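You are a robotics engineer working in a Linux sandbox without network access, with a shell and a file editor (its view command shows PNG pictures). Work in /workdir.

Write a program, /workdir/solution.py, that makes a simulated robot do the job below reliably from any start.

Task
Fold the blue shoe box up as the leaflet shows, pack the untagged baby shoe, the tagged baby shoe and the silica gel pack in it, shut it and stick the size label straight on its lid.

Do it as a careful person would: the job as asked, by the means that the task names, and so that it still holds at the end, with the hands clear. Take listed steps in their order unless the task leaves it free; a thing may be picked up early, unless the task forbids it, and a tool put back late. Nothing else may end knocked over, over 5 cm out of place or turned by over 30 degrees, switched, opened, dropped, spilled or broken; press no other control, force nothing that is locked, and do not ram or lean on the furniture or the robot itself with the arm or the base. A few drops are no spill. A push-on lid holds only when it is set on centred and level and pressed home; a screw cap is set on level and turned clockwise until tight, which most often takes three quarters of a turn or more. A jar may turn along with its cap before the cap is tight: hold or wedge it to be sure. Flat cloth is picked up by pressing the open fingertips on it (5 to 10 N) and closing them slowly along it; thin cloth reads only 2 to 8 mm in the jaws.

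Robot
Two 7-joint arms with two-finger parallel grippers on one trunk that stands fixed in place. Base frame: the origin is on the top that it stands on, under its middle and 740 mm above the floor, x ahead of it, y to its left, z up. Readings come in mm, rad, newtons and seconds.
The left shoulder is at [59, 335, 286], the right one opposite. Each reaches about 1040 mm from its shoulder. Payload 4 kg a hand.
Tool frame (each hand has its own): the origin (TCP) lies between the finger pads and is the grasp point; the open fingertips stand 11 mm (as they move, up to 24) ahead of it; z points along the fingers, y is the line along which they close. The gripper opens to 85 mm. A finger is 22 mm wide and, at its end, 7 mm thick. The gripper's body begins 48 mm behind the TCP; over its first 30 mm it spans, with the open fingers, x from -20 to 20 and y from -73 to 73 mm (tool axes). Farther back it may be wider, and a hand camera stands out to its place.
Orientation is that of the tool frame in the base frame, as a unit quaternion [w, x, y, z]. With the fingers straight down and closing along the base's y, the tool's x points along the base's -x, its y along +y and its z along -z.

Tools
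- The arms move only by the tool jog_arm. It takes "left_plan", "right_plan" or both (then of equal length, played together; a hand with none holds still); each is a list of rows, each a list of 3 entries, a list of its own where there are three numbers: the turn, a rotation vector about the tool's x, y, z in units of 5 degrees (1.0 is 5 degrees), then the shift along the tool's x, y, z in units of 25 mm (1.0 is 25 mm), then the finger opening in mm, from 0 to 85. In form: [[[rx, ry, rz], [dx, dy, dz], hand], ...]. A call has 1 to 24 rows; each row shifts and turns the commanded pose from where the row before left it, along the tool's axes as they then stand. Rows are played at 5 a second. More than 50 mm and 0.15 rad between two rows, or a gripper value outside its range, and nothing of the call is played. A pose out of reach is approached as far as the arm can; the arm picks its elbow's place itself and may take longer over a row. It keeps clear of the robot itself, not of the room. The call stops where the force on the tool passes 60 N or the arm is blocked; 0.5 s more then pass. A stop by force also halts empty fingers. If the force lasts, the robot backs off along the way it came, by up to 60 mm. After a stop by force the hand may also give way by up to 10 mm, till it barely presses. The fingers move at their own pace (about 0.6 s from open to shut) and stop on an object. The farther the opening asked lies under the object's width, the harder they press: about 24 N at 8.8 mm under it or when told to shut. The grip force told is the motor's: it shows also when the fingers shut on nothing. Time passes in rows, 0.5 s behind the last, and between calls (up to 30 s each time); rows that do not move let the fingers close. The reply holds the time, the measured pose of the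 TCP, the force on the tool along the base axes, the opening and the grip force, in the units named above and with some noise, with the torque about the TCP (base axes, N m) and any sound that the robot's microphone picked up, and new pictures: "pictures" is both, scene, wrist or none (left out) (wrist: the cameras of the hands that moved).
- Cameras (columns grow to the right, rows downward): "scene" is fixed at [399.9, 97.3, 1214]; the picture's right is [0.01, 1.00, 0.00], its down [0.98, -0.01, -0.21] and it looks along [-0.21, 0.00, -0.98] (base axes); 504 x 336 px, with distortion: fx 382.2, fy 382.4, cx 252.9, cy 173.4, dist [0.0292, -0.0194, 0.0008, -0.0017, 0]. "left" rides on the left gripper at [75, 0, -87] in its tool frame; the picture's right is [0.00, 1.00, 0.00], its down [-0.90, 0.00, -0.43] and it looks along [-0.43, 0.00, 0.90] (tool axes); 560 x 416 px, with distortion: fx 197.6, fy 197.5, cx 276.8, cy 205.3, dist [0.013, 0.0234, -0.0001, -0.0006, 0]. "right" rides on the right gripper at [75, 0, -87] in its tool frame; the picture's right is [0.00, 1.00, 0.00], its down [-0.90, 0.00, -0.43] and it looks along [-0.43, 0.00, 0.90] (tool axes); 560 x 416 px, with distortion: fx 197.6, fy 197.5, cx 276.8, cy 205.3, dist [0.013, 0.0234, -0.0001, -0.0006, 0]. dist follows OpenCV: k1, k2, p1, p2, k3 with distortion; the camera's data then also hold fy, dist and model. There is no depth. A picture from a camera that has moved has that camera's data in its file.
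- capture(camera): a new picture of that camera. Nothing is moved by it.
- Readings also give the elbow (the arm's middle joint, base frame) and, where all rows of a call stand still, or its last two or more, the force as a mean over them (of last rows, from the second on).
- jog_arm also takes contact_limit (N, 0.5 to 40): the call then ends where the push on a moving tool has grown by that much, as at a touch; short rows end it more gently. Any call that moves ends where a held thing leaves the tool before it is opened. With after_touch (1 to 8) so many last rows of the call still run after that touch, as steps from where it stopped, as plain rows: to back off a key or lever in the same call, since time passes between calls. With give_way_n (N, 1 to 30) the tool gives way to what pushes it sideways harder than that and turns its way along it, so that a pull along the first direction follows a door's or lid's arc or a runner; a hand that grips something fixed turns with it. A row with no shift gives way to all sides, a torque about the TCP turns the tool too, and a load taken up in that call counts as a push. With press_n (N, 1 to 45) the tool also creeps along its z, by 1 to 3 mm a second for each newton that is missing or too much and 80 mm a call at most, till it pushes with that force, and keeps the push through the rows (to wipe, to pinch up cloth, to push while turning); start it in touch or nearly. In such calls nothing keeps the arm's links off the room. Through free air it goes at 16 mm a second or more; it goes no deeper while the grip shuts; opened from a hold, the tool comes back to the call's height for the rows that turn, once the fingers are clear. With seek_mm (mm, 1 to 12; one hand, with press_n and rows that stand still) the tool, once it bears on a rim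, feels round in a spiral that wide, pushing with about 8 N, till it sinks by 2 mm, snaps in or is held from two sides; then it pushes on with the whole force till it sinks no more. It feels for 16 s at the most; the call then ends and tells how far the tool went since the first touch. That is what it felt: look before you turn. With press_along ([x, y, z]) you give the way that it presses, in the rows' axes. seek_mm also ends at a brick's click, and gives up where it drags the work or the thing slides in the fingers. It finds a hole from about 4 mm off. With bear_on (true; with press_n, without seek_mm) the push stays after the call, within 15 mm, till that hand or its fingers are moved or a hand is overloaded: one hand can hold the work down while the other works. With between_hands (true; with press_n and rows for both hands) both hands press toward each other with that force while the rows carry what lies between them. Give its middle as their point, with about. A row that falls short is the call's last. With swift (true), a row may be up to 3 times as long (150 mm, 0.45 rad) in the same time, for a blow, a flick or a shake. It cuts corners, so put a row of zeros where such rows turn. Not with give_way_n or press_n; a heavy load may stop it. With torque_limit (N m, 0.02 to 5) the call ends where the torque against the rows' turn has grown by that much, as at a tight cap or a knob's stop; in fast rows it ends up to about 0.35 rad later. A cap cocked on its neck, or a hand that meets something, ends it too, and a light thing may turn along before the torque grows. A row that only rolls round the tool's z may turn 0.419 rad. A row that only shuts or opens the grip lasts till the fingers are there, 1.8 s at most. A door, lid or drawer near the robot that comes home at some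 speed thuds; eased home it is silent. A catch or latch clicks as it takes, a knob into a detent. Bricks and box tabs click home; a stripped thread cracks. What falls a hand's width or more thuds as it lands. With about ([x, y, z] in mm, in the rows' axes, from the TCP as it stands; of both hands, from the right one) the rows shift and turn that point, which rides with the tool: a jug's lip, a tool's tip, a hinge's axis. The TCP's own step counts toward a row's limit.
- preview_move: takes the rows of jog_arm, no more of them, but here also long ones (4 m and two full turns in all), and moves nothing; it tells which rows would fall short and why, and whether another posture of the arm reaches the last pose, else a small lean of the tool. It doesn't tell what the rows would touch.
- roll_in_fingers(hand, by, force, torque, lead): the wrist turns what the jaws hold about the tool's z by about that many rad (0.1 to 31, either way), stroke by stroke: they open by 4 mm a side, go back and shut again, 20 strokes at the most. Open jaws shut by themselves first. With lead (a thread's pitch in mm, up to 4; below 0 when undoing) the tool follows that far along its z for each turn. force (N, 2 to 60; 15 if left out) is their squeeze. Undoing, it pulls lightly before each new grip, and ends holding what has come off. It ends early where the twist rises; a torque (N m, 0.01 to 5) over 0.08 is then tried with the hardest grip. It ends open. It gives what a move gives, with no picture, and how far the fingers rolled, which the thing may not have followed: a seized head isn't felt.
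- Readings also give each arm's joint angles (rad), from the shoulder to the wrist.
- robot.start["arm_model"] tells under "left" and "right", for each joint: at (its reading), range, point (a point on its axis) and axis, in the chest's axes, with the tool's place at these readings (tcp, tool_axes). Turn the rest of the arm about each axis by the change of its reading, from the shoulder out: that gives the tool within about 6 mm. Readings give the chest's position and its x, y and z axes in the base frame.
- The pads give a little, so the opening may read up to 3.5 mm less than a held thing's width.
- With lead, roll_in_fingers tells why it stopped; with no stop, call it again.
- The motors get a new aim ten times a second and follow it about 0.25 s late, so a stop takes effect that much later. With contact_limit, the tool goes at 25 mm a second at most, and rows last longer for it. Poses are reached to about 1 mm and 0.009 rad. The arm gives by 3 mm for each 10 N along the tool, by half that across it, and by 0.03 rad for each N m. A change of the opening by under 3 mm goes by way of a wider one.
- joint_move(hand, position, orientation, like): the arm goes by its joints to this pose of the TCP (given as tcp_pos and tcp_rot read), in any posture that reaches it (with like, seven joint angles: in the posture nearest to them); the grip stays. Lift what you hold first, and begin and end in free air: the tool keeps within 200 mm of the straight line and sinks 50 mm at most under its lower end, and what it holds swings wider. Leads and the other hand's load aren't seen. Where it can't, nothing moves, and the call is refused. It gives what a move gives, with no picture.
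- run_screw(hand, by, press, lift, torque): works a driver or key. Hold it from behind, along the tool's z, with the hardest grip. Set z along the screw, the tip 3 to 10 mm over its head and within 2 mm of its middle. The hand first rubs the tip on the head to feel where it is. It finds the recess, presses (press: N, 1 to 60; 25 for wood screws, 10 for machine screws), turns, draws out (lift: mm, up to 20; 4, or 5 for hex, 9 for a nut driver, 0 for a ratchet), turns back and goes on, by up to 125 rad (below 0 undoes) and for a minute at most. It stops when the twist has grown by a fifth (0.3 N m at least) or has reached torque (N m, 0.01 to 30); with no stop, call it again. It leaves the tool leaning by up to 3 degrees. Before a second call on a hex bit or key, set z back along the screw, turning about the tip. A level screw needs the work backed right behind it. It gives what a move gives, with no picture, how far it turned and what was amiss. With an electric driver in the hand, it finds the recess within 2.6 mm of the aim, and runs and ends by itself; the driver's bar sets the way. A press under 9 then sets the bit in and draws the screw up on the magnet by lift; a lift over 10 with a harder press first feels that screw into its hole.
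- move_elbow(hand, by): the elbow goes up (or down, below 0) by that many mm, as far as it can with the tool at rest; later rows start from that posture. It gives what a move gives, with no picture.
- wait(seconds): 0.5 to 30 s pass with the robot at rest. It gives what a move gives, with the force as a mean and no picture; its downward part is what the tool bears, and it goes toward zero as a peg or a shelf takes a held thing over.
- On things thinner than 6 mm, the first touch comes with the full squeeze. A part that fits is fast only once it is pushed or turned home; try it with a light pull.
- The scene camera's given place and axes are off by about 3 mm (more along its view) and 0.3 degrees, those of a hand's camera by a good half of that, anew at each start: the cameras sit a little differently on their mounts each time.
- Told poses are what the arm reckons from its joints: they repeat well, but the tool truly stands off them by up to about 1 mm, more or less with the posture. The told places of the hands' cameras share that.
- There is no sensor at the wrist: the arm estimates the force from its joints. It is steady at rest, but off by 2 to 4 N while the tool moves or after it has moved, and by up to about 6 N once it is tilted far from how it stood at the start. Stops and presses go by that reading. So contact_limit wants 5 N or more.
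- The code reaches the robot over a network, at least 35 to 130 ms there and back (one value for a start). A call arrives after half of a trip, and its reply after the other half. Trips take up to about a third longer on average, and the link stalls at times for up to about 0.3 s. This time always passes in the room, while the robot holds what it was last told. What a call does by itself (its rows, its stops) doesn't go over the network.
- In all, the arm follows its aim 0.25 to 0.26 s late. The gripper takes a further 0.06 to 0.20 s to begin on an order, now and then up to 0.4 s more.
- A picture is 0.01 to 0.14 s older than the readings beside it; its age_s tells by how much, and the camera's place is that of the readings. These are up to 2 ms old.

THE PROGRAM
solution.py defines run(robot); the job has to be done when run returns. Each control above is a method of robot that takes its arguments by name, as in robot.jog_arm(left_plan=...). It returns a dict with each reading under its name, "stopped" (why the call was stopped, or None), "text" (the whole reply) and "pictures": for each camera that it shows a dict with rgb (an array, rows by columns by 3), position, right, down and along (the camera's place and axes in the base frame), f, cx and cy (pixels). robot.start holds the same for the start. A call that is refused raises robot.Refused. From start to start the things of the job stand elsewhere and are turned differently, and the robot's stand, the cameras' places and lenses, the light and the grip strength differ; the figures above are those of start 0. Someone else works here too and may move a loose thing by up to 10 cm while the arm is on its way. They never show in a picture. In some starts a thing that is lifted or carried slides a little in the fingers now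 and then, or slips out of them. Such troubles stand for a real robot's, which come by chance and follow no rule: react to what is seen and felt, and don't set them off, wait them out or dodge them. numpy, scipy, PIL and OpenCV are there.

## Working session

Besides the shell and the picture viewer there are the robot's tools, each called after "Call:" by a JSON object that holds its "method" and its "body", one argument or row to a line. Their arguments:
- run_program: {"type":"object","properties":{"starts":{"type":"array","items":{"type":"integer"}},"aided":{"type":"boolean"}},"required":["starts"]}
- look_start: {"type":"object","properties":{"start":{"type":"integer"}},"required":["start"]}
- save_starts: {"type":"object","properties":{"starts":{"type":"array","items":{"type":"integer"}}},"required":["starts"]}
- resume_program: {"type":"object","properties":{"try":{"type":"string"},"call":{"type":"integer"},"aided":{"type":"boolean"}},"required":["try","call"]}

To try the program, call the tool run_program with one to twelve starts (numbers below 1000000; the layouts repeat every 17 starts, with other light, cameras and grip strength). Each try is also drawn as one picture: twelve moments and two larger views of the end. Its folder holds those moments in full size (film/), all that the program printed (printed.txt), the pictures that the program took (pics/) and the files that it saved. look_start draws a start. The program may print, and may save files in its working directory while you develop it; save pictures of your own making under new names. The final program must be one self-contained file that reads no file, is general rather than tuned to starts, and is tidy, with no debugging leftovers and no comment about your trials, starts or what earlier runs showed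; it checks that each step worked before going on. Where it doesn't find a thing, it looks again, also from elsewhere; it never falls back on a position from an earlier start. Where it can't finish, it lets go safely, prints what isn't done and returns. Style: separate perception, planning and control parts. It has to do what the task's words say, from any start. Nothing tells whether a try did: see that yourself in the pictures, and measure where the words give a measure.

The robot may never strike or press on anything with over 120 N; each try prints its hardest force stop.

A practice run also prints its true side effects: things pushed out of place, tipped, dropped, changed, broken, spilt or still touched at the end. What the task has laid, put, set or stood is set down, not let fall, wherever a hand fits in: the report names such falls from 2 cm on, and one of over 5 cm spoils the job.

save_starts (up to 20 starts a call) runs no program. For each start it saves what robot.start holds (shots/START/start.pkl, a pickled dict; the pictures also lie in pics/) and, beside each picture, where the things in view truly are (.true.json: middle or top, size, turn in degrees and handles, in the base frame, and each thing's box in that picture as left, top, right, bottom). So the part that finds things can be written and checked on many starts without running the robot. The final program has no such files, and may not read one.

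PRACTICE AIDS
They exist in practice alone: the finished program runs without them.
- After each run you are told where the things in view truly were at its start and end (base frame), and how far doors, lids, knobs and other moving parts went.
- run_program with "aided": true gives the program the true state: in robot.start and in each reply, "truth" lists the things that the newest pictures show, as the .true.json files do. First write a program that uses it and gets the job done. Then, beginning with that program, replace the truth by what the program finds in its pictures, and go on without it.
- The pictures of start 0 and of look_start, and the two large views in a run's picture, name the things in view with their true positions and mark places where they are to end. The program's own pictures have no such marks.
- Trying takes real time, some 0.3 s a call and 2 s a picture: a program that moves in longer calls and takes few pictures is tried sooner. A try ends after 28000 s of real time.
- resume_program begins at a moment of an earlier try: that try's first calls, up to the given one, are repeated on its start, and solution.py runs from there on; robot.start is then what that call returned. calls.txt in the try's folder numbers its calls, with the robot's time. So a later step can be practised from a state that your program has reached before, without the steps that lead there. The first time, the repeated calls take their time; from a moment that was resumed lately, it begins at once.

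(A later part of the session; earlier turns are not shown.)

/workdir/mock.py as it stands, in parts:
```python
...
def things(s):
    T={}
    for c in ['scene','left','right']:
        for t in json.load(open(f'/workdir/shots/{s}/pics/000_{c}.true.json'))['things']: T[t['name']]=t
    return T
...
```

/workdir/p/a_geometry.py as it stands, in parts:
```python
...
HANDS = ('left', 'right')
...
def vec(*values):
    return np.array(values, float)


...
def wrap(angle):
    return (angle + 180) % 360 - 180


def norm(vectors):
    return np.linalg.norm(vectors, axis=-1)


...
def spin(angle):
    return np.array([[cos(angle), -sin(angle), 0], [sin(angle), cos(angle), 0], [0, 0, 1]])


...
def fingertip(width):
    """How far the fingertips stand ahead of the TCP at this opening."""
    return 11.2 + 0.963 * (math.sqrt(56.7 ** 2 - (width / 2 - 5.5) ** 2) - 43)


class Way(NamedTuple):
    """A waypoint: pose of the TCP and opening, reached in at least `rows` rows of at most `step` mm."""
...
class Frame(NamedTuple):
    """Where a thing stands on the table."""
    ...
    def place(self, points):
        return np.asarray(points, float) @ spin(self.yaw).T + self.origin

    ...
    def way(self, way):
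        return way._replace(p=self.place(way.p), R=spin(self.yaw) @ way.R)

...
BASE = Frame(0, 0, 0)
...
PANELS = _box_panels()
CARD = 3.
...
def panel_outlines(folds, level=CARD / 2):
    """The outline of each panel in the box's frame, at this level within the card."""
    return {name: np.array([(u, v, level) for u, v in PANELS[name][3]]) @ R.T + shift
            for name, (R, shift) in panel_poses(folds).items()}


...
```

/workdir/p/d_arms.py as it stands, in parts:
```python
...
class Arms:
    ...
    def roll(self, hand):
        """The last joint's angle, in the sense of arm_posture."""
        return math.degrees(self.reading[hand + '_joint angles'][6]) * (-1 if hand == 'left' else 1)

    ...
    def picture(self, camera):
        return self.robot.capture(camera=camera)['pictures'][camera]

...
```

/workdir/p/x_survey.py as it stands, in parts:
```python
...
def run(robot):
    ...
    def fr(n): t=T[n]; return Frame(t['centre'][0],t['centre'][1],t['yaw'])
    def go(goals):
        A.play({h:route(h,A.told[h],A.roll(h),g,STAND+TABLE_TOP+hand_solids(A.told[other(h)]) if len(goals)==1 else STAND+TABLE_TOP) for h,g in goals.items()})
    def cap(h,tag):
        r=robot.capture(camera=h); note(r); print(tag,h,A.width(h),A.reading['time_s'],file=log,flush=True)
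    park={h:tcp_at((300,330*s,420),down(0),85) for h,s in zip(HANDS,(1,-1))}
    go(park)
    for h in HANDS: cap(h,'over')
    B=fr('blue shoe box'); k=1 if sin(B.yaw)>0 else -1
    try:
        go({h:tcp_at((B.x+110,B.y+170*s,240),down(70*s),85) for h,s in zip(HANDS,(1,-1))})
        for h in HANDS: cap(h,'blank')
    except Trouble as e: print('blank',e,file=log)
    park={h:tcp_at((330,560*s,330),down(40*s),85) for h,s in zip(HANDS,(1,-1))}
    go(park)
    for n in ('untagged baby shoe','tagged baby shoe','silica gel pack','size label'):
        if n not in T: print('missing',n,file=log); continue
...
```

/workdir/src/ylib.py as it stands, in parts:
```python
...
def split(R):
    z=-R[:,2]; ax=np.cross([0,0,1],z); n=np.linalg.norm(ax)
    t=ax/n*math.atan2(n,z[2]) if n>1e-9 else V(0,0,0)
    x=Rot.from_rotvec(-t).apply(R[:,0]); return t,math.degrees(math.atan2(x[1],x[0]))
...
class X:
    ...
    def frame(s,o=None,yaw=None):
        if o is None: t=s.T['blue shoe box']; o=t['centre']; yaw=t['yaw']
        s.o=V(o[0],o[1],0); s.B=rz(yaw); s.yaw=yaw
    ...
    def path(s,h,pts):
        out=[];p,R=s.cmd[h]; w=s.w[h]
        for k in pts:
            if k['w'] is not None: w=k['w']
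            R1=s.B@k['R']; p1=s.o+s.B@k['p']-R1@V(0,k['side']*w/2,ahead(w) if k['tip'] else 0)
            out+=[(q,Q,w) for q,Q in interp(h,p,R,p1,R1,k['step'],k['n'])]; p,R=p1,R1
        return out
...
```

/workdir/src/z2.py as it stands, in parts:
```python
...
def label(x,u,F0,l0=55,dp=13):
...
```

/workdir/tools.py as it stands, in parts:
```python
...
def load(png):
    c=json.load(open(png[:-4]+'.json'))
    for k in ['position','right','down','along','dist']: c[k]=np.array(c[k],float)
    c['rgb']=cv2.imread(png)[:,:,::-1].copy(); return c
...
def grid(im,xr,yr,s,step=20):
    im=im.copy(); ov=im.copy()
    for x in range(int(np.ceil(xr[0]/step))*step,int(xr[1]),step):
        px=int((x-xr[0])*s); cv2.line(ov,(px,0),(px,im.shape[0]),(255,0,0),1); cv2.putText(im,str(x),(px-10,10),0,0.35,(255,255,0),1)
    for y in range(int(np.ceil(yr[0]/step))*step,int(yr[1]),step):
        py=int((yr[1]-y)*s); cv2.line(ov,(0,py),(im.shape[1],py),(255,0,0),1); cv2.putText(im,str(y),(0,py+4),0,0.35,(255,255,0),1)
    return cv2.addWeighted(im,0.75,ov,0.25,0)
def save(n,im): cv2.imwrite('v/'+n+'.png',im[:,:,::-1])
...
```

```bash
cd /workdir && cat > p/b1_views.py <<'EOF'

# ======================================================================================
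# Perception: pictures and model fitting
# ======================================================================================

CARD_WARMTH = -0.35                         # log(red / blue) of the card where white reads 0
NEAR = 15                                   # nothing nearer to a camera than this is drawn


def brick(x, y, z):
    """The corners of the block between these three pairs of limits."""
    return vec(*itertools.product(x, y, z))


def capsule(one, two, radius):
    ball = vec(*(corner for corner in itertools.product((-1, 0, 1), repeat=3) if any(corner)))
    ball *= radius / norm(ball)[:, None]
    return np.vstack([one + ball, two + ball])


def hand_shape(way):
    """Convex pieces that cover a gripper."""
    half, tip = way.width / 2, fingertip(way.width)
    pieces = [brick((-22, 22), (-32, 32), (-70, -46)), brick((-34, 34), (-42, 42), (-130, -58))]
    for s in (1, -1):
        pieces += [brick((-13, 13), (s * (half - 1.5), s * (half + 9)), (tip - 42, tip + 1.5)),
                   np.vstack([brick((-15, 15), (s * half, s * (half + 18)), (tip - 30, tip - 30)),
                              brick((-21, 21), (s * (half - 4), s * (half + 30)), (tip - 46, tip - 60)),
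                              brick((-21, 21), (s * 2, s * 48), (-75, -75))])]
    return [piece @ way.R.T + way.p for piece in pieces]


class View:
    """An undistorted picture, its colour classes, and the pixels that the robot does not cover."""

    def __init__(self, camera, picture, cast, mounts, cover):
        self.camera, self.mounts = camera, mounts
        self.position = vec(*picture['position'])
        self.axes = vec(picture['right'], picture['down'], picture['along'])
        self.focal, self.centre = vec(picture['f'], picture['fy']), vec(picture['cx'], picture['cy'])
        lens = np.array([[self.focal[0], 0, self.centre[0]], [0, self.focal[1], self.centre[1]], [0, 0, 1]])
        rgb = cv2.undistort(np.float32(picture['rgb']) + 4, lens, vec(*picture['dist']))
        self.size = rgb.shape[:2]
        self.open = ndimage.binary_erosion(rgb.min(2) > 3.9, iterations=2) & ~self.paint(cover)

        red, green, blue = np.log(np.maximum(cv2.GaussianBlur(rgb, (0, 0), 0.7), 4)).transpose(2, 0, 1)
        light, plain = (red + green + blue) / 3, green - (red + blue) / 2 < 0.12
        bluish = self.open & plain & (red - blue < -0.15) & (light > 4.7)
        if cast is None and bluish.sum() > 2000:
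            cast = np.median((red - blue)[bluish]) - CARD_WARMTH
        self.cast = cast
        warmth = red - blue - (cast or 0)
        wood = (warmth > 0.31) & (warmth < 0.72) & (light > 3.4)
        light -= np.median(light[wood & self.open]) if (wood & self.open).any() else 4.6
        self.colour = {                     # positive inside a class, negative outside
            'wood': np.float32(wood) - 0.5,
            'card': np.minimum((-0.13 - warmth) / 0.3, np.where(plain, 2 * (light + 0.9), -0.5)),
            'orange': (warmth - 0.76) / 0.4,
            'white': np.minimum(np.minimum(0.22 - warmth, warmth + 0.18) / 0.2, (light - 0.1) / 0.3),
            'dark': np.minimum((-1.0 - light) / 0.6, (0.7 - warmth) / 0.3)}

    def local(self, points, mount=None):
        """Points in the camera's frame; a mount is a small shift (mm) and turn (degrees) of the camera."""
        mount = self.mounts.get(self.camera, np.zeros(6)) if mount is None else mount
        points = (points - self.position) @ self.axes.T - mount[:3]
        return points + np.cross(points, np.radians(mount[3:]))

    def pixels(self, local):
        return np.where(local[..., 2:] >= NEAR - 1, local[..., :2] / np.maximum(local[..., 2:], 1), 1e3) \
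            * self.focal + self.centre

    def project(self, points, mount=None):
        return self.pixels(self.local(points, mount))

    def paint(self, pieces):
        """The pixels that these convex pieces cover."""
        image = np.zeros(self.size, np.uint8)
        ends = np.cumsum([len(piece) for piece in pieces])
        for local in np.split(self.local(np.vstack(pieces)), ends[:-1]) if pieces else ():
            if local[:, 2].min() < NEAR:
                ahead, behind = local[local[:, 2] > NEAR], local[local[:, 2] <= NEAR][:, None]
                cuts = ahead + (behind - ahead) * (NEAR - ahead[:, 2:]) / (behind - ahead)[..., 2:]
                local = np.vstack([ahead, cuts.reshape(-1, 3)])
            if len(local):
                cv2.fillConvexPoly(image, cv2.convexHull(np.int32(self.pixels(local) * 8)), 1, shift=3)
        return image > 0

    def sample(self, image, pixels):
        return ndimage.map_coordinates(np.float32(image), [pixels[..., 1], pixels[..., 0]], order=1)

    def sees(self, pixels):
        return self.sample(self.open, pixels) > 0.99

    def agreement(self, pieces, colour):
        """The number of pixels of this colour that the pieces cover, less those of other colours."""
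        return np.clip(self.colour[colour][self.paint(pieces) & self.open] * 4, -1, 1).sum()

    def share(self, points, colour):
        """Which share of these points has the colour, or None if they are hidden."""
        pixels = self.project(points)
        seen = self.sees(pixels)
        return (self.sample(self.colour[colour], pixels[seen]) > 0).mean() if seen.mean() > 0.6 else None

    def outline(self, pieces, colour, reach):
        """Probe the outline of the pieces for the colour's edge, up to `reach` pixels to either side.

        Each probe lies between two corners. Returns their numbers, the share of the way between them,
        the outline's normal, the pixel of the edge, and whether an edge was found.
        """
        probes, first = [np.zeros((0, 5))], 0
        for piece in pieces:
            local = self.local(piece)
            if local[:, 2].min() > NEAR:
                corners = self.pixels(local)
                hull = cv2.convexHull(np.float32(corners), returnPoints=False)[:, 0]
                for a, b in zip(hull, np.roll(hull, -1)):
                    along = corners[b] - corners[a]
                    count = min(80, round(norm(along) / 3))
                    probes += [[first + a, first + b, (i + 0.5) / count, along[1] / norm(along),
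                                -along[0] / norm(along)] for i in range(count)]
            first += len(piece)
        probes = np.vstack(probes)
        a, b, share, normal = probes[:, 0].astype(int), probes[:, 1].astype(int), probes[:, 2:3], probes[:, 3:]
        corners = np.vstack(pieces)
        middle = self.project(corners[a] * (1 - share) + corners[b] * share)
        keep = (self.sample(self.paint(pieces), middle + 2.5 * normal) < 0.01) \
            & self.sees(middle - 3 * normal) & self.sees(middle + 3 * normal)
        a, b, share, normal, middle = a[keep], b[keep], share[keep], normal[keep], middle[keep]

        steps = np.arange(-reach - 2, reach + 2.1, 0.5)
        profile = self.sample(np.clip(self.colour[colour], -1.5, 1.5), middle[:, None] + normal[:, None] * steps[:, None])
        inside, outside, offsets = profile[:, :-8], profile[:, 8:], steps[4:-4]
        drop = np.where((inside > 0) & (outside < 0), inside - outside, 0) / (1 + (offsets / reach) ** 2)
        best = drop.argmax(1)
        window = best[:, None] + np.arange(9)
        slope = np.maximum(-np.diff(np.take_along_axis(profile, window, 1)), 1e-6) ** 2
        offset = (slope * (steps[window[:, 1:]] - 0.25)).sum(1) / slope.sum(1)
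        return a, b, share, normal, middle + normal * offset[:, None], drop.max(1) > 0.2


class Model(NamedTuple):
    """How a thing looks: `parts(details)` lists (colour, convex pieces) in the thing's own frame."""
    parts: object
    details: dict = {}                      # name: (expected value, spread)

    def placed(self, frame, details=None):
        details = details or {name: value for name, (value, _) in self.details.items()}
        turn, origin = spin(frame.yaw).T, frame.origin
        return [(colour, [piece @ turn + origin for piece in pieces]) for colour, pieces in self.parts(details)]


class Fit(NamedTuple):
    frame: Frame
    details: dict
    quality: float                          # the share of the visible outline that lies on an edge
    support: int                            # the number of probes that do


def align(views, model, seeds, step):
    """The frame near one of the seeds at which the model covers most pixels of its colours."""
    parts = model.placed(BASE)

    def score(frame):
        turn = spin(frame.yaw).T
        return sum(view.agreement([piece @ turn + frame.origin for piece in pieces], colour)
                   for colour, pieces in parts for view in views)

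    radius = max(norm(piece[:, :2]).max() for piece in parts[0][1])
    best = sorted(((score(seed), seed) for seed in seeds), reverse=True)[:3]
    for size, kept in zip(step / 2 ** np.arange(3), (3, 2, 1)):
        moves = np.vstack([np.eye(3), -np.eye(3)]) * (size, size, math.degrees(1.5 * size / radius))
        best = sorted(best, reverse=True)[:kept]
        for i in range(len(best)):
            for _ in range(8):
                top = max((score(frame), frame) for frame in (Frame(*(best[i][1] + move)) for move in moves))
                if top[0] <= best[i][0]:
                    break
                best[i] = top
    return best[0][1]


def fit(views, model, frame, calibrate=(), slack=30):
    """Move the model until its outlines lie on the pictures' edges; also corrects the named cameras' mounts."""
    names, mounts = list(model.details), views[0].mounts
    expected = vec(*frame, *(model.details[name][0] for name in names), *[0] * 6 * len(calibrate))
    spread = vec(slack, slack, slack / 2, *(model.details[name][1] for name in names),
                 *[1.5, 1.5, 1.5, 0.17, 0.17, 0.17] * len(calibrate))
    state = expected.copy()

    def unpack(state):
        details = dict(zip(names, state[3:]))
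        return model.placed(Frame(*state[:3]), details), dict(zip(calibrate, state[3 + len(names):].reshape(-1, 6)))

    def misses(state, probes):
        parts, trial = unpack(state)
        corners = [np.vstack(pieces) for _, pieces in parts]
        return np.concatenate([
            ((view.project(corners[i][a] * (1 - share) + corners[i][b] * share, trial.get(view.camera)) - edge)
             * normal).sum(1) for view, i, (a, b, share, normal, edge, _) in probes])

    for reach, tolerance in ((8, 3), (5, 1.5), (3, 0.8), (3, 0.8)):
        probes = [(view, i, view.outline(pieces, colour, reach))
                  for i, (colour, pieces) in enumerate(unpack(state)[0]) for view in views]
        found = np.concatenate([probe[5] for _, _, probe in probes])
        miss = misses(state, probes)
        slopes = np.column_stack([misses(state + nudge, probes) - miss for nudge in np.eye(len(state)) * 0.01]) / 0.01
        change = np.zeros(len(state))
        for _ in range(5):
            weight = found / (1 + ((miss + slopes @ change) / tolerance) ** 2) / 1.5 ** 2
            change = np.linalg.solve((slopes.T * weight) @ slopes + np.diag(spread ** -2.),
                                     (expected - state) / spread ** 2 - slopes.T @ (weight * miss))
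        state += change
        mounts.update(unpack(state)[1])
    good = found & (np.abs(miss + slopes @ change) < 1.6)
    return Fit(Frame(state[0], state[1], wrap(state[2])), dict(zip(names, state[3:])),
               good.sum() / max(len(good), 1), good.sum())


CELL = 6
GRID_X, GRID_Y = np.arange(-300, 1000, CELL), np.arange(-1000, 1000, CELL)


def from_above(views, colour, height, hidden=()):
    """For each cell of a level plane: in how many views it is seen, and in how many it has the colour."""
    points = np.stack(np.broadcast_arrays(GRID_X[:, None], GRID_Y, float(height)), -1)
    seen, coloured = np.zeros((2, *points.shape[:2]))
    for view in views:
        pixels = view.project(points)
        visible = view.sample(view.open & ~view.paint(list(hidden)), pixels) > 0.99
        seen += visible
        coloured += visible & (view.sample(view.colour[colour], pixels) > 0)
    return seen, coloured


def patches(views, colour, height, areas, gap=1):
    """The middles of the colour's patches at this height whose area (mm2) lies between the two."""
    seen, coloured = from_above(views, colour, height)
    labels, count = ndimage.label(ndimage.binary_closing(coloured > 0.55 * seen, np.ones((gap, gap))))
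    cells = [np.nonzero(labels == label) for label in np.nonzero(np.bincount(labels.ravel()) * CELL ** 2 > areas[0])[0][1:]]
    return [vec(GRID_X[i].mean(), GRID_Y[j].mean()) for i, j in sorted(cells, key=lambda cell: -len(cell[0]))
            if len(i) * CELL ** 2 < areas[1]]
EOF
cat > p/b2_things.py <<'EOF'

# ======================================================================================
# Perception: the things of the job
# ======================================================================================

def box_model(folds, loose=None):
    """The box with these crease angles; `loose` tells how far some of them may be off."""
    def parts(details):
        angles = {**folds, **details}
        under, over = panel_outlines(angles, 0), panel_outlines(angles, CARD)
        return [('card', [np.vstack([under[name], over[name]]) for name in PANELS])]

    return Model(parts, {name: (folds.get(name, 0), spread) for name, spread in (loose or {}).items()})
EOF
cat > ptest.py <<'EOF'
import sys,time,json,glob,os; sys.path.insert(0,'/workdir')
import tools; from tools import save
import numpy as np
np.set_printoptions(precision=2,suppress=True,linewidth=200)
src=''.join(open('/workdir/p/'+f).read() for f in sorted(os.listdir('/workdir/p')) if f[0] in 'abc')
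exec(src)
from mock import things
def handway(c,w):
    # tool pose from camera data
    Rc=np.array([c['right'],c['down'],c['along']]).T; Tc=np.array([[0,1,0],[-.9026,0,-.4305],[-.4305,0,.9026]]).T
    R=Rc@Tc.T; return Way(c['position']-R@vec(75,0,-87),R,w)
BASES=[capsule(vec(60,s*330,0),vec(60,s*330,330),50) for s in (1,-1)]+[capsule(vec(0,0,0),vec(0,0,100),45),capsule(vec(0,0,100),vec(-125,0,600),25),brick((-100,62),(-25,25),(90,108))]
def views(files,widths,mounts=None,casts=None):
    mounts={} if mounts is None else mounts; casts={} if casts is None else casts; out=[]
    for f,w in zip(files,widths):
        c=tools.load(f); n=f[:-4].split('_')[-1]
        v=View(n,c,casts.get(n),mounts,BASES+(hand_shape(handway(c,w)) if n!='scene' else [])); casts[n]=v.cast; v.rgb=c['rgb']; v.file=f
        v.rgb=cv2.undistort(c['rgb'],np.array([[c['f'],0,c['cx']],[0,c['fy'],c['cy']],[0,0,1]]),c['dist']); out.append(v)
    return out
def survey(s):
    f=sorted(glob.glob(f'/workdir/runs/055_start{s}/pics/*.png')); return views(f,[85]*7+[50]*4),json.load(open(f'/workdir/runs/055_start{s}/truth.json'))
TF=lambda t:Frame(*t['centre'][:2],t['yaw'])
def draw(v,parts=(),z=2,cover=True,crop=None):
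    im=v.rgb.copy()
    if cover: im[~v.open]=im[~v.open]*.5+(0,90,0)
    im=cv2.resize(im,None,fx=z,fy=z,interpolation=cv2.INTER_CUBIC)
    for col,pieces in parts:
        a,b,sh,n,e,f=v.outline(pieces,col,3); C=np.vstack(pieces); m=v.project(C[a]*(1-sh)+C[b]*sh)
        for p,q,k in zip(m,e,f):
            cv2.circle(im,tuple(np.int32((p+.5)*z*8-4)),6,(0,255,0) if k and norm(p-q)<1.6 else (255,0,0),-1,shift=3)
    if crop is not None:
        c=v.project(vec(*crop[:3])); im=cv2.getRectSubPix(im,(crop[3],crop[3]),tuple(map(float,np.clip((c+.5)*z,0,5000))))
    return im
def mosaic(ims,cols,name='a'):
    H=max(i.shape[0] for i in ims); W=max(i.shape[1] for i in ims)
    ims=[np.pad(i,((0,H-i.shape[0]),(0,W-i.shape[1]),(0,0))) for i in ims]
    while len(ims)%cols: ims.append(ims[0]*0)
    save(name,np.vstack([np.hstack(ims[i:i+cols]) for i in range(0,len(ims),cols)]))
EOF
cat > /tmp/t.py <<'EOF'
import sys; sys.path.insert(0,'/workdir')
from ptest import *
for s in (0,1,14,26,41,61):
    t=time.time(); V,T=survey(s); B=TF(T['blue shoe box']); t1=time.time()
    P=patches(V[2:5],'card',2,(30000,1e6)); M=box_model({})
    seeds=[Frame(*(P[0]-spin(y)[:2,:2]@(0,55)),y) for y in range(0,360,15)]
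    F=align(V[2:5],M,seeds,24); t2=time.time()
    H=[v for v in V[:7] if v.camera!='scene']
    f0=fit(H,M,F); f=fit(H,M,f0.frame,HANDS); t3=time.time()
    print(s,len(P),vec(*F)-B,vec(*f0.frame)-B,'%.2f'%f0.quality,vec(*f.frame)-B,'%.2f'%f.quality,f.support,V[0].mounts,'%.1f %.1f %.1f'%(t1-t,t2-t1,t3-t2))
    print('   single',*[vec(*fit([v],M,f.frame).frame)-f.frame for v in V[2:]])
    if s==41: mosaic([draw(v,M.placed(f.frame),1.5) for v in (V[3],V[5],V[6],V[9])],2)
EOF
python /tmp/t.py
```

```text
0 1 [ 2.2  -0.53  0.16] [0.95 0.91 0.22] 0.90 [1.37 0.73 0.25] 0.95 874 {'left': array([-0.1 ,  0.14,  1.41,  0.07, -0.02,  0.03]), 'right': array([-0.43, -1.17,  2.11,  0.03, -0.08,  0.13])} 0.5 0.3 0.9
   single [  7.17 -10.5    0.09] [0.05 0.64 0.02] [-0.07 -0.39 -0.06] [0.29 0.3  0.18] [ 0.12 -0.57 -0.21] [ 28.6  -11.71  -6.89] [-0.09 -2.27 -0.26] [-1.22 -1.95 -0.15] [-2.53  0.25 -0.03]
1 1 [1.7  2.79 0.16] [ 0.9  -0.88 -0.22] 0.84 [ 0.86 -0.32 -0.24] 0.96 1112 {'left': array([ 1.14,  0.99, -2.7 ,  0.22,  0.18, -0.06]), 'right': array([ 0.17,  0.58, -2.99,  0.05,  0.11, -0.03])} 0.5 0.3 0.9
   single [ 3.01 -3.9   0.31] [-0.43  0.69  0.13] [-0.25 -0.28  0.08] [0.34 0.47 0.16] [ 0.61 -0.04 -0.18] [-5.32  2.69 -0.12] [-0.94 -1.58  0.09] [-0.44 -0.85  0.13] [-0.46 -0.57  0.09]
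14 1 [ -1.42   4.86 359.41] [-0.37  2.49  0.36] 0.85 [-0.48  1.53  0.21] 0.92 1099 {'left': array([ 0.59,  2.12, -0.03, -0.04,  0.03,  0.04]), 'right': array([ 0.69, -0.63,  0.98,  0.13, -0.07,  0.24])} 0.4 0.3 1.0
   single [19.24 -7.83  0.15] [0.08 0.54 0.03] [-0.08  0.29  0.11] [-0.05  0.39 -0.13] [-0.61 -0.59  0.08] [-0.34 -0.59 -0.23] [-0.19 -0.73 -0.05] [-1.29 -0.21 -0.43] [ 0.82 -0.52  0.11]
26 1 [-0.65 -0.1  -0.08] [2.29 1.28 0.61] 0.87 [1.52 1.3  0.47] 0.97 1037 {'left': array([ 0.25, -0.81,  2.81, -0.08,  0.05,  0.12]), 'right': array([ 0.77,  0.23,  1.03, -0.08,  0.13,  0.02])} 0.4 0.3 1.0
   single [0.22 6.02 0.12] [-0.51  0.43 -0.1 ] [-0.12  0.13  0.06] [0.5  0.03 0.1 ] [ 0.26 -0.17 -0.09] [-4.18 -2.1   0.63] [-0.3  -1.5  -0.39] [ 1.04 -1.95 -0.25] [-0.69  0.02  0.18]
41 1 [ 3.81 -2.63  0.49] [1.16 0.19 0.2 ] 0.87 [ 0.45 -0.03  0.25] 0.97 1033 {'left': array([ 0.18, -0.2 ,  1.05, -0.23, -0.01, -0.24]), 'right': array([ 1.06,  0.51,  2.53, -0.11,  0.1 , -0.03])} 0.4 0.3 1.0
   single [ 4.12 -4.93 -0.02] [-0.11  0.07 -0.12] [-0.14  0.13  0.07] [ 0.28 -0.11  0.09] [ 0.43 -0.15 -0.1 ] [ 0.6  -1.52 -0.05] [ 1.22 -1.18 -0.23] [ 0.75 -0.83 -0.23] [ 0.38 -1.69  0.04]
61 1 [-1.37  2.31 -0.79] [ 1.65 -0.18 -0.13] 0.89 [ 1.38  0.39 -0.29] 0.96 884 {'left': array([-0.23, -0.75, -1.82,  0.06,  0.12,  0.12]), 'right': array([ 1.29,  0.22,  1.4 , -0.13, -0.06,  0.06])} 0.4 0.3 0.9
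   single [-8.57 11.41 -0.65] [-0.55  0.68 -0.08] [-0.07 -0.12  0.02] [0.35 0.04 0.06] [ 0.27  0.03 -0.14] [ 0.34  0.67 -0.18] [-0.06  0.06 -0.12] [ 0.02  0.32 -0.17] [0.03 0.79 0.26]
```

View /workdir/v/a.png

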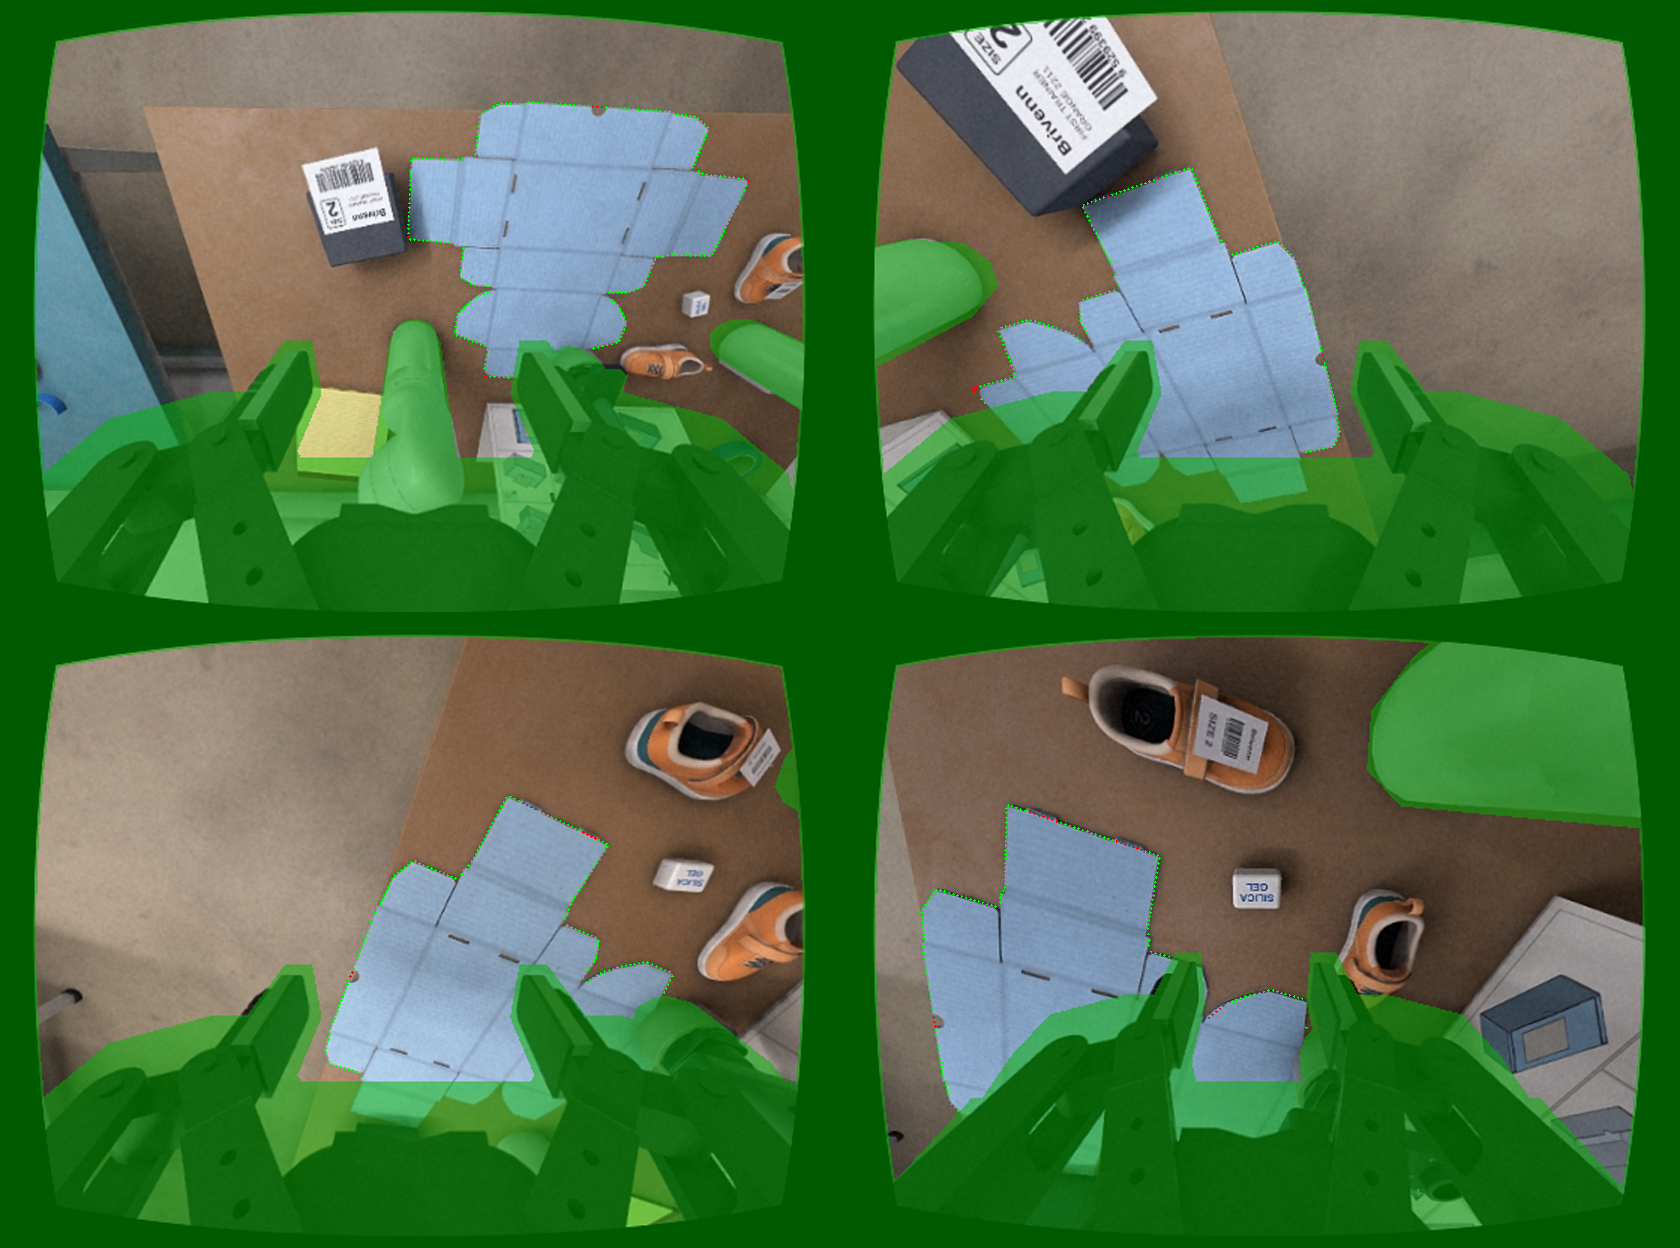

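```bash
cd /workdir && cat > /tmp/t.py <<'EOF'
import sys; sys.path.insert(0,'/workdir')
from ptest import *
import pickle, collections
res=collections.defaultdict(list); M=box_model({}); names=[(n,i) for n in PANELS for l in (0,1) for i in range(len(PANELS[n][3]))]
ims=[]; store={}
for s in (0,1,14,26,41,61):
    V,T=survey(s); B=TF(T['blue shoe box'])
    H=[v for v in V if v.camera!='scene']
    f=fit(H,M,B,HANDS); store[s]=dict(V[0].mounts)
    pieces=M.placed(f.frame)[0][1]; C=np.vstack(pieces)
    for v in H:
        a,b,sh,n,e,ok=v.outline(pieces,'card',3); P=C[a]*(1-sh)+C[b]*sh; px=((e-v.project(P))*n).sum(1)
        d=C[b]-C[a]; o=np.c_[d[:,1],-d[:,0],0*d[:,0]]; o/=np.maximum(norm(o),1e-9)[:,None]; g=((v.project(P+o)-v.project(P))*n).sum(1)
        for i in np.nonzero(ok&(abs(g)>.4))[0]:
            nm=names[a[i]][0]; nm=nm if isinstance(nm,str) else nm[0]
            res[(nm,*sorted((names[a[i]][1],names[b[i]][1])),int(C[a[i],2]>1))].append(px[i]/abs(g[i]))
    for v,n in zip(V[7:9],('untagged baby shoe','tagged baby shoe')):
        F=TF(T[n]); X,Y=np.meshgrid(np.arange(-50,50,.4),np.arange(90,-90,-.4)); row=[]
        for z in (5,50):
            uv=v.project(F.place(np.dstack([X,Y,X*0+z]))).astype('f4'); im=cv2.remap(v.rgb,uv[...,0],uv[...,1],cv2.INTER_CUBIC); row.append(tools.grid(im,(-50,50),(-90,90),2.5,20))
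        if s in (0,14,41): ims+=row; print(s,n,F.local(v.position))
for k in sorted(res):
    if len(res[k])>25: print(k,len(res[k]),'%.1f'%np.median(res[k]),end=' | ')
pickle.dump(store,open('/workdir/mounts.pkl','wb')); mosaic(ims,6)
EOF
python /tmp/t.py
```

```text
0 untagged baby shoe [ -0.97  75.13 258.1 ]
0 tagged baby shoe [ 74.48  -0.   258.9 ]
14 untagged baby shoe [ 76.06   0.21 259.7 ]
14 tagged baby shoe [-75.9   -0.19 259.2 ]
41 untagged baby shoe [-75.88  -0.73 257.9 ]
41 tagged baby shoe [-75.38  -0.97 257.7 ]
('back ear', 1, 2, 0) 298 -0.1 | ('back ear', 1, 2, 1) 74 0.3 | ('back ear', 2, 3, 0) 107 0.9 | ('back ear', 2, 3, 1) 92 0.8 | ('back ear', 3, 4, 0) 112 1.4 | ('back ear', 3, 4, 1) 101 1.0 | ('flap', 0, 1, 0) 101 -0.4 | ('flap', 1, 2, 0) 32 -0.2 | ('flap', 1, 2, 1) 255 0.0 | ('flap', 2, 3, 0) 95 -0.1 | ('flap', 2, 3, 1) 27 -0.3 | ('front', 1, 2, 0) 244 0.6 | ('front', 1, 2, 1) 618 0.3 | ('front ear', 1, 2, 0) 264 -0.3 | ('front ear', 1, 2, 1) 146 0.1 | ('front ear', 2, 3, 0) 106 -0.1 | ('front ear', 2, 3, 1) 121 -0.1 | ('front ear', 3, 4, 0) 81 0.4 | ('front ear', 3, 4, 1) 244 0.2 | ('inner', 0, 1, 0) 427 0.0 | ('inner', 0, 1, 1) 275 0.2 | ('inner', 1, 2, 0) 504 0.6 | ('inner', 1, 2, 1) 598 0.3 | ('inner', 2, 3, 0) 265 0.8 | ('inner', 2, 3, 1) 361 0.7 | ('outer', 0, 1, 0) 61 0.4 | ('outer', 0, 1, 1) 43 0.5 | ('outer', 2, 3, 0) 42 1.3 | ('outer', 2, 3, 1) 53 1.2 | ('top', 0, 1, 0) 30 -0.1 | ('wing', 0, 1, 0) 124 3.1 | ('wing', 0, 1, 1) 47 3.2 | ('wing', 1, 2, 0) 96 1.6 | ('wing', 1, 2, 1) 34 1.9 | ('wing', 2, 3, 0) 147 1.0 | ('wing', 2, 3, 1) 45 1.1 | ('wing', 3, 4, 0) 189 -0.5 | ('wing', 3, 4, 1) 64 -0.0 | ('wing', 4, 5, 0) 81 -0.7 | ('wing', 4, 5, 1) 299 -0.6 | 
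```

View /workdir/v/a.png

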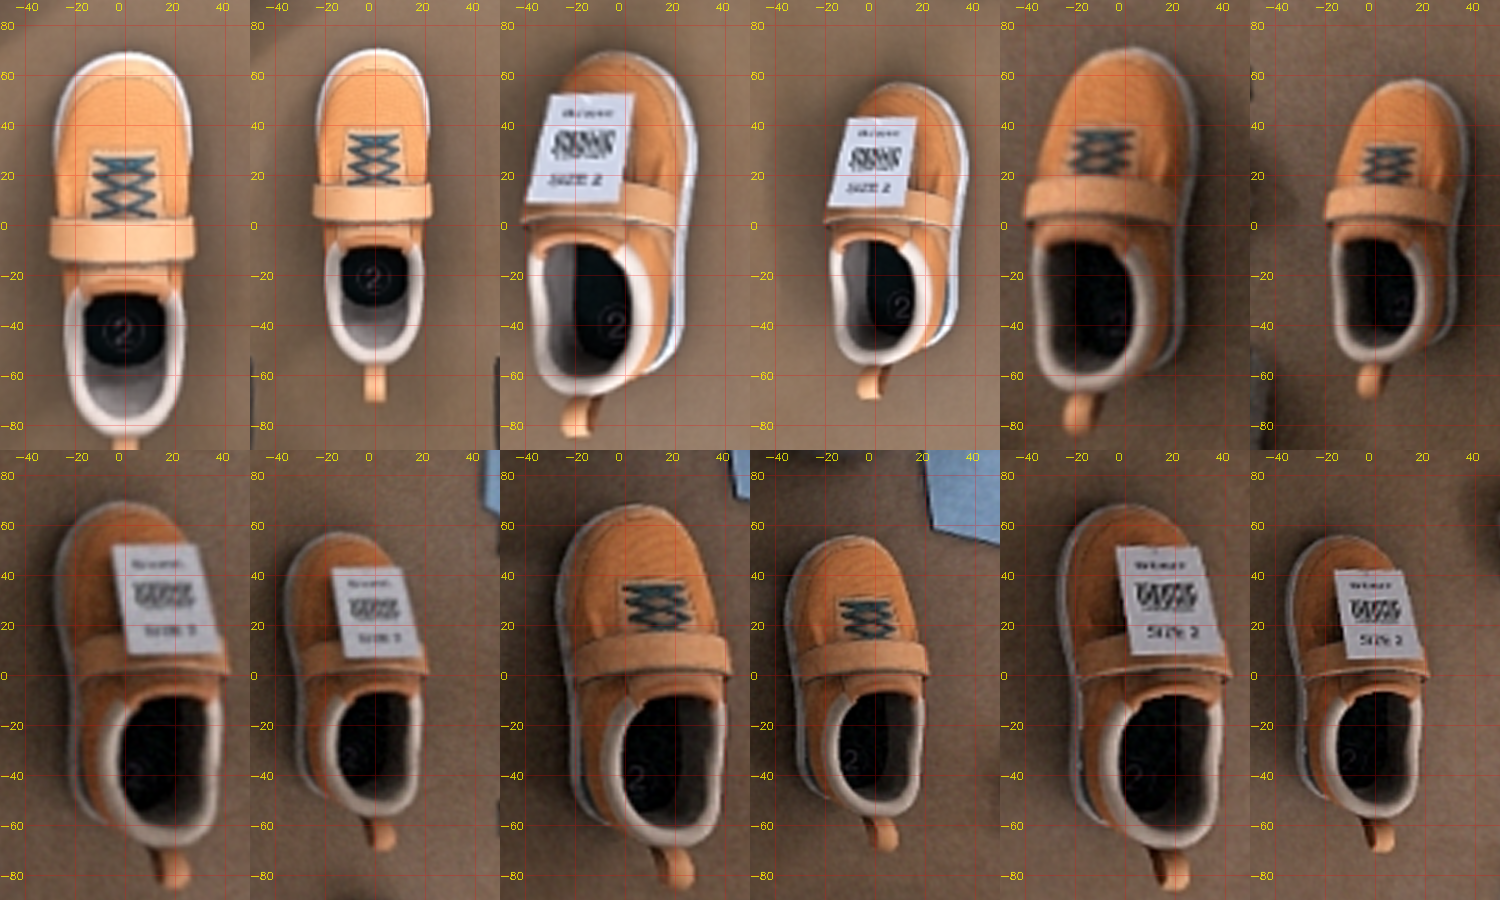

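```bash
cd /workdir && cat >> ptest.py <<'EOF'
import pickle
_survey=survey
def survey(s):
    V,T=_survey(s)
    if os.path.exists('/workdir/mounts.pkl'): V[0].mounts.update(pickle.load(open('/workdir/mounts.pkl','rb'))[s])
    return V,T
def rect(v,F,xr,yr,z,s,step=20):
    X,Y=np.meshgrid(np.arange(*xr,1/s),np.arange(yr[1],yr[0],-1/s)); uv=v.project(F.place(np.dstack([X,Y,X*0+z]))).astype('f4')
    return tools.grid(cv2.remap(v.rgb,uv[...,0],uv[...,1],cv2.INTER_CUBIC),xr,yr,s,step)
EOF
cat > /tmp/t.py <<'EOF'
import sys; sys.path.insert(0,'/workdir')
from ptest import *
a=[];b=[]
for s in (0,1,14,26,41,61):
    V,T=survey(s); F=TF(T['silica gel pack']); a.append(rect(V[9],F,(-35,35),(-30,30),24,4,10)); print(F.local(V[9].position),end=' ')
    F=TF(T['size label']); b.append(rect(V[10],F,(-70,70),(-60,110),75,2)); print(F.local(V[10].position), F.local(T['label feeder']['centre']))
mosaic([np.vstack(p) for p in zip(a,b)],6)
EOF
python /tmp/t.py
```

```text
[  1.24 -75.08 258.1 ] [ 75.5    0.17 303.3 ] [ 0.02 37.11 38.  ]
[ -1.32  74.97 258.8 ] [-76.56  -0.12 303.3 ] [-0.59 36.4  38.  ]
[  0.85 -75.55 259.2 ] [ -1.    73.68 303.2 ] [ 0.16 37.2  38.  ]
[-115.31   41.27  237.1 ] [  0.53 -75.37 303.8 ] [-0.11 36.89 38.  ]
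[  1.33 -75.18 258.7 ] [ -0.28 -75.39 303.7 ] [-0.34 36.88 38.  ]
[-76.01   0.69 258.5 ] [-77.03  -1.21 303.1 ] [-0.34 36.88 38.  ]
```

View /workdir/v/a.png

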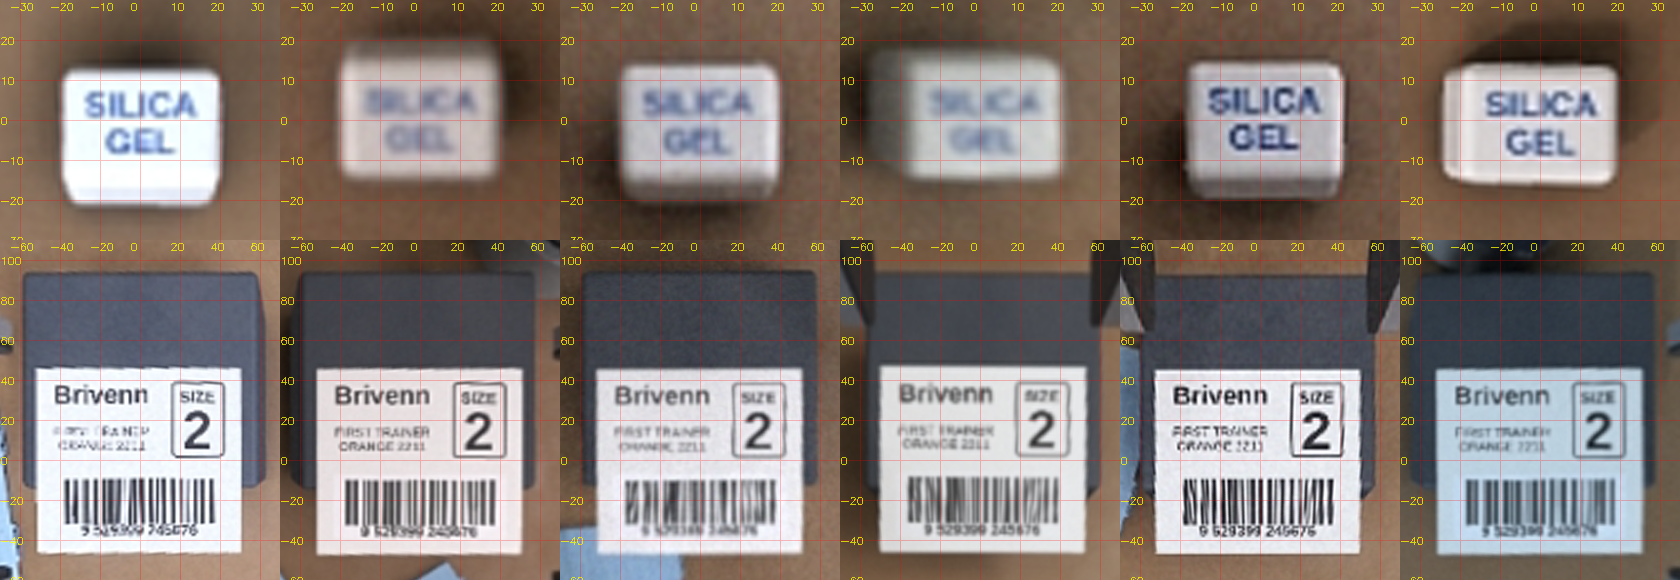

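```bash
cd /workdir && cat > /tmp/t.py <<'EOF'
import sys; sys.path.insert(0,'/workdir')
from ptest import *
rng=np.random.default_rng(0); U=lambda a,b,n=200:rng.uniform(a,b,(n,3))
for s in (1,14,61):
    V,T=survey(s); B=TF(T['blue shoe box']); L=TF(T['size label'])
    for v in V:
        if v.camera=='scene': continue
        im=cv2.GaussianBlur(v.rgb.astype('f4'),(0,0),.7)+4; w=np.log(im[...,0]/im[...,2]); g=np.log(im[...,1]/np.sqrt(im[...,0]*im[...,2]))
        def at(P):
            p=v.project(P); k=v.sees(p); return '%5.2f'%np.median(v.sample(w,p[k])) if k.sum()>20 else '    -'
        m=v.rgb[360:400,240:320].reshape(-1,3).mean(0); a=v.rgb[v.rgb.max(2)>0].mean(0)
        h,e=np.histogram(w[v.open],np.arange(-.8,1.2,.02)); h=ndimage.gaussian_filter1d(h*1.,1.5); pk=[('%.2f:%d'%(e[i],h[i]/100)) for i in range(1,len(h)-1) if h[i]>h[i-1] and h[i]>=h[i+1] and h[i]>300]
        print(s,v.file[-13:-4],'card',at(B.place(U((-250,-60,3),(250,60,3)))),'label',at(L.place(U((-45,0,75),(45,40,75)))),'grip %5.2f'%np.log(m[0]/m[2]),m.round(),'mean %5.2f'%np.log(a[0]/a[2]),pk)
EOF
python /tmp/t.py
```

```text
1 /000_left card -0.33 label     - grip  0.12 [27. 25. 24.] mean  0.08 ['-0.34:105', '0.22:133', '0.40:10', '0.56:32']
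1 000_right card -0.29 label     - grip  0.15 [26. 24. 22.] mean  0.11 ['-0.30:95', '-0.04:10', '0.12:47', '0.26:30', '0.58:66']
1 /003_left card -0.33 label  0.03 grip  0.13 [31. 29. 27.] mean  0.13 ['-0.34:48', '0.02:6', '0.24:154', '0.52:44']
1 004_right card -0.30 label  0.07 grip  0.23 [25. 22. 20.] mean  0.12 ['-0.30:70', '-0.04:13', '0.10:61', '0.28:13', '0.58:57']
1 /006_left card -0.33 label     - grip  0.10 [38. 35. 34.] mean  0.16 ['-0.34:45', '0.24:158', '0.50:35']
1 007_right card -0.29 label     - grip  0.36 [20. 16. 14.] mean  0.20 ['-0.30:80', '0.08:4', '0.28:72', '0.58:102']
1 011_right card     - label     - grip  0.36 [14. 12. 10.] mean  0.45 ['0.28:103', '0.60:133']
1 013_right card -0.28 label     - grip  0.47 [17. 13. 11.] mean  0.37 ['-0.30:16', '0.12:13', '0.28:65', '0.58:123', '1.08:3']
1 016_right card -0.29 label     - grip  0.40 [20. 16. 14.] mean  0.14 ['-0.30:91', '-0.04:10', '0.12:46', '0.56:94']
1 /020_left card -0.33 label  0.03 grip -0.00 [25. 24. 25.] mean  0.10 ['-0.34:94', '-0.12:9', '0.02:16', '0.20:33', '0.52:99']
14 /000_left card -0.39 label     - grip  0.03 [33. 31. 32.] mean  0.09 ['-0.40:54', '0.02:46', '0.22:23', '0.46:119']
14 000_right card -0.41 label -0.03 grip -0.07 [34. 34. 36.] mean -0.02 ['-0.42:111', '-0.16:12', '-0.02:25', '0.16:8', '0.44:82']
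14 /003_left card -0.39 label -0.02 grip  0.01 [30. 29. 29.] mean  0.11 ['-0.40:68', '-0.16:5', '0.00:7', '0.20:25', '0.48:97']
14 004_right card -0.41 label -0.03 grip  0.01 [31. 31. 31.] mean -0.03 ['-0.52:53', '-0.42:54', '-0.18:4', '-0.06:8', '0.14:45', '0.44:60']
14 /006_left card -0.39 label     - grip  0.08 [24. 23. 22.] mean  0.07 ['-0.40:66', '-0.16:4', '0.00:46', '0.14:14', '0.46:98']
14 007_right card -0.41 label -0.04 grip  0.08 [28. 28. 26.] mean  0.01 ['-0.42:89', '-0.16:19', '-0.04:29', '0.14:10', '0.46:68']
14 /011_left card -0.38 label     - grip  0.19 [19. 17. 15.] mean  0.27 ['-0.40:16', '0.16:65', '0.48:142']
14 /013_left card -0.38 label     - grip  0.20 [20. 18. 16.] mean  0.19 ['-0.40:42', '0.14:40', '0.46:127']
14 /016_left card -0.38 label     - grip  0.21 [19. 17. 15.] mean  0.27 ['-0.40:6', '0.16:108', '0.48:111']
14 /020_left card -0.39 label -0.02 grip  0.11 [29. 28. 26.] mean  0.03 ['-0.40:91', '-0.16:12', '-0.04:17', '0.20:27', '0.38:65']
61 /000_left card -0.53 label     - grip -0.23 [25. 28. 31.] mean -0.01 ['-0.54:30', '0.02:175', '0.32:60']
61 000_right card -0.32 label     - grip  0.06 [31. 30. 29.] mean  0.17 ['-0.32:59', '0.06:3', '0.24:111', '0.54:73']
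61 /003_left card -0.53 label -0.17 grip -0.21 [50. 56. 62.] mean -0.16 ['-0.68:45', '-0.54:40', '-0.16:14', '0.02:88', '0.30:66']
61 004_right card -0.32 label  0.04 grip  0.06 [61. 58. 57.] mean  0.18 ['-0.32:50', '-0.12:3', '0.06:17', '0.24:71', '0.54:114']
61 /006_left card -0.53 label -0.17 grip -0.21 [30. 34. 37.] mean -0.10 ['-0.54:62', '-0.36:5', '-0.20:15', '-0.02:106', '0.30:76']
61 007_right card -0.32 label     - grip  0.15 [35. 32. 30.] mean  0.20 ['-0.32:49', '0.06:8', '0.20:88', '0.54:90']
61 011_right card -0.31 label     - grip  0.11 [30. 28. 27.] mean  0.21 ['-0.32:36', '0.08:55', '0.18:9', '0.52:128']
61 014_right card -0.31 label     - grip  0.16 [32. 29. 27.] mean  0.36 ['-0.32:6', '0.10:13', '0.22:30', '0.54:169']
61 016_right card -0.32 label     - grip  0.09 [42. 40. 39.] mean  0.27 ['-0.32:19', '0.04:5', '0.24:122', '0.54:116']
61 /020_left card -0.53 label -0.17 grip -0.32 [23. 28. 32.] mean -0.07 ['-0.54:58', '-0.34:10', '-0.18:18', '0.02:36', '0.30:88']
```

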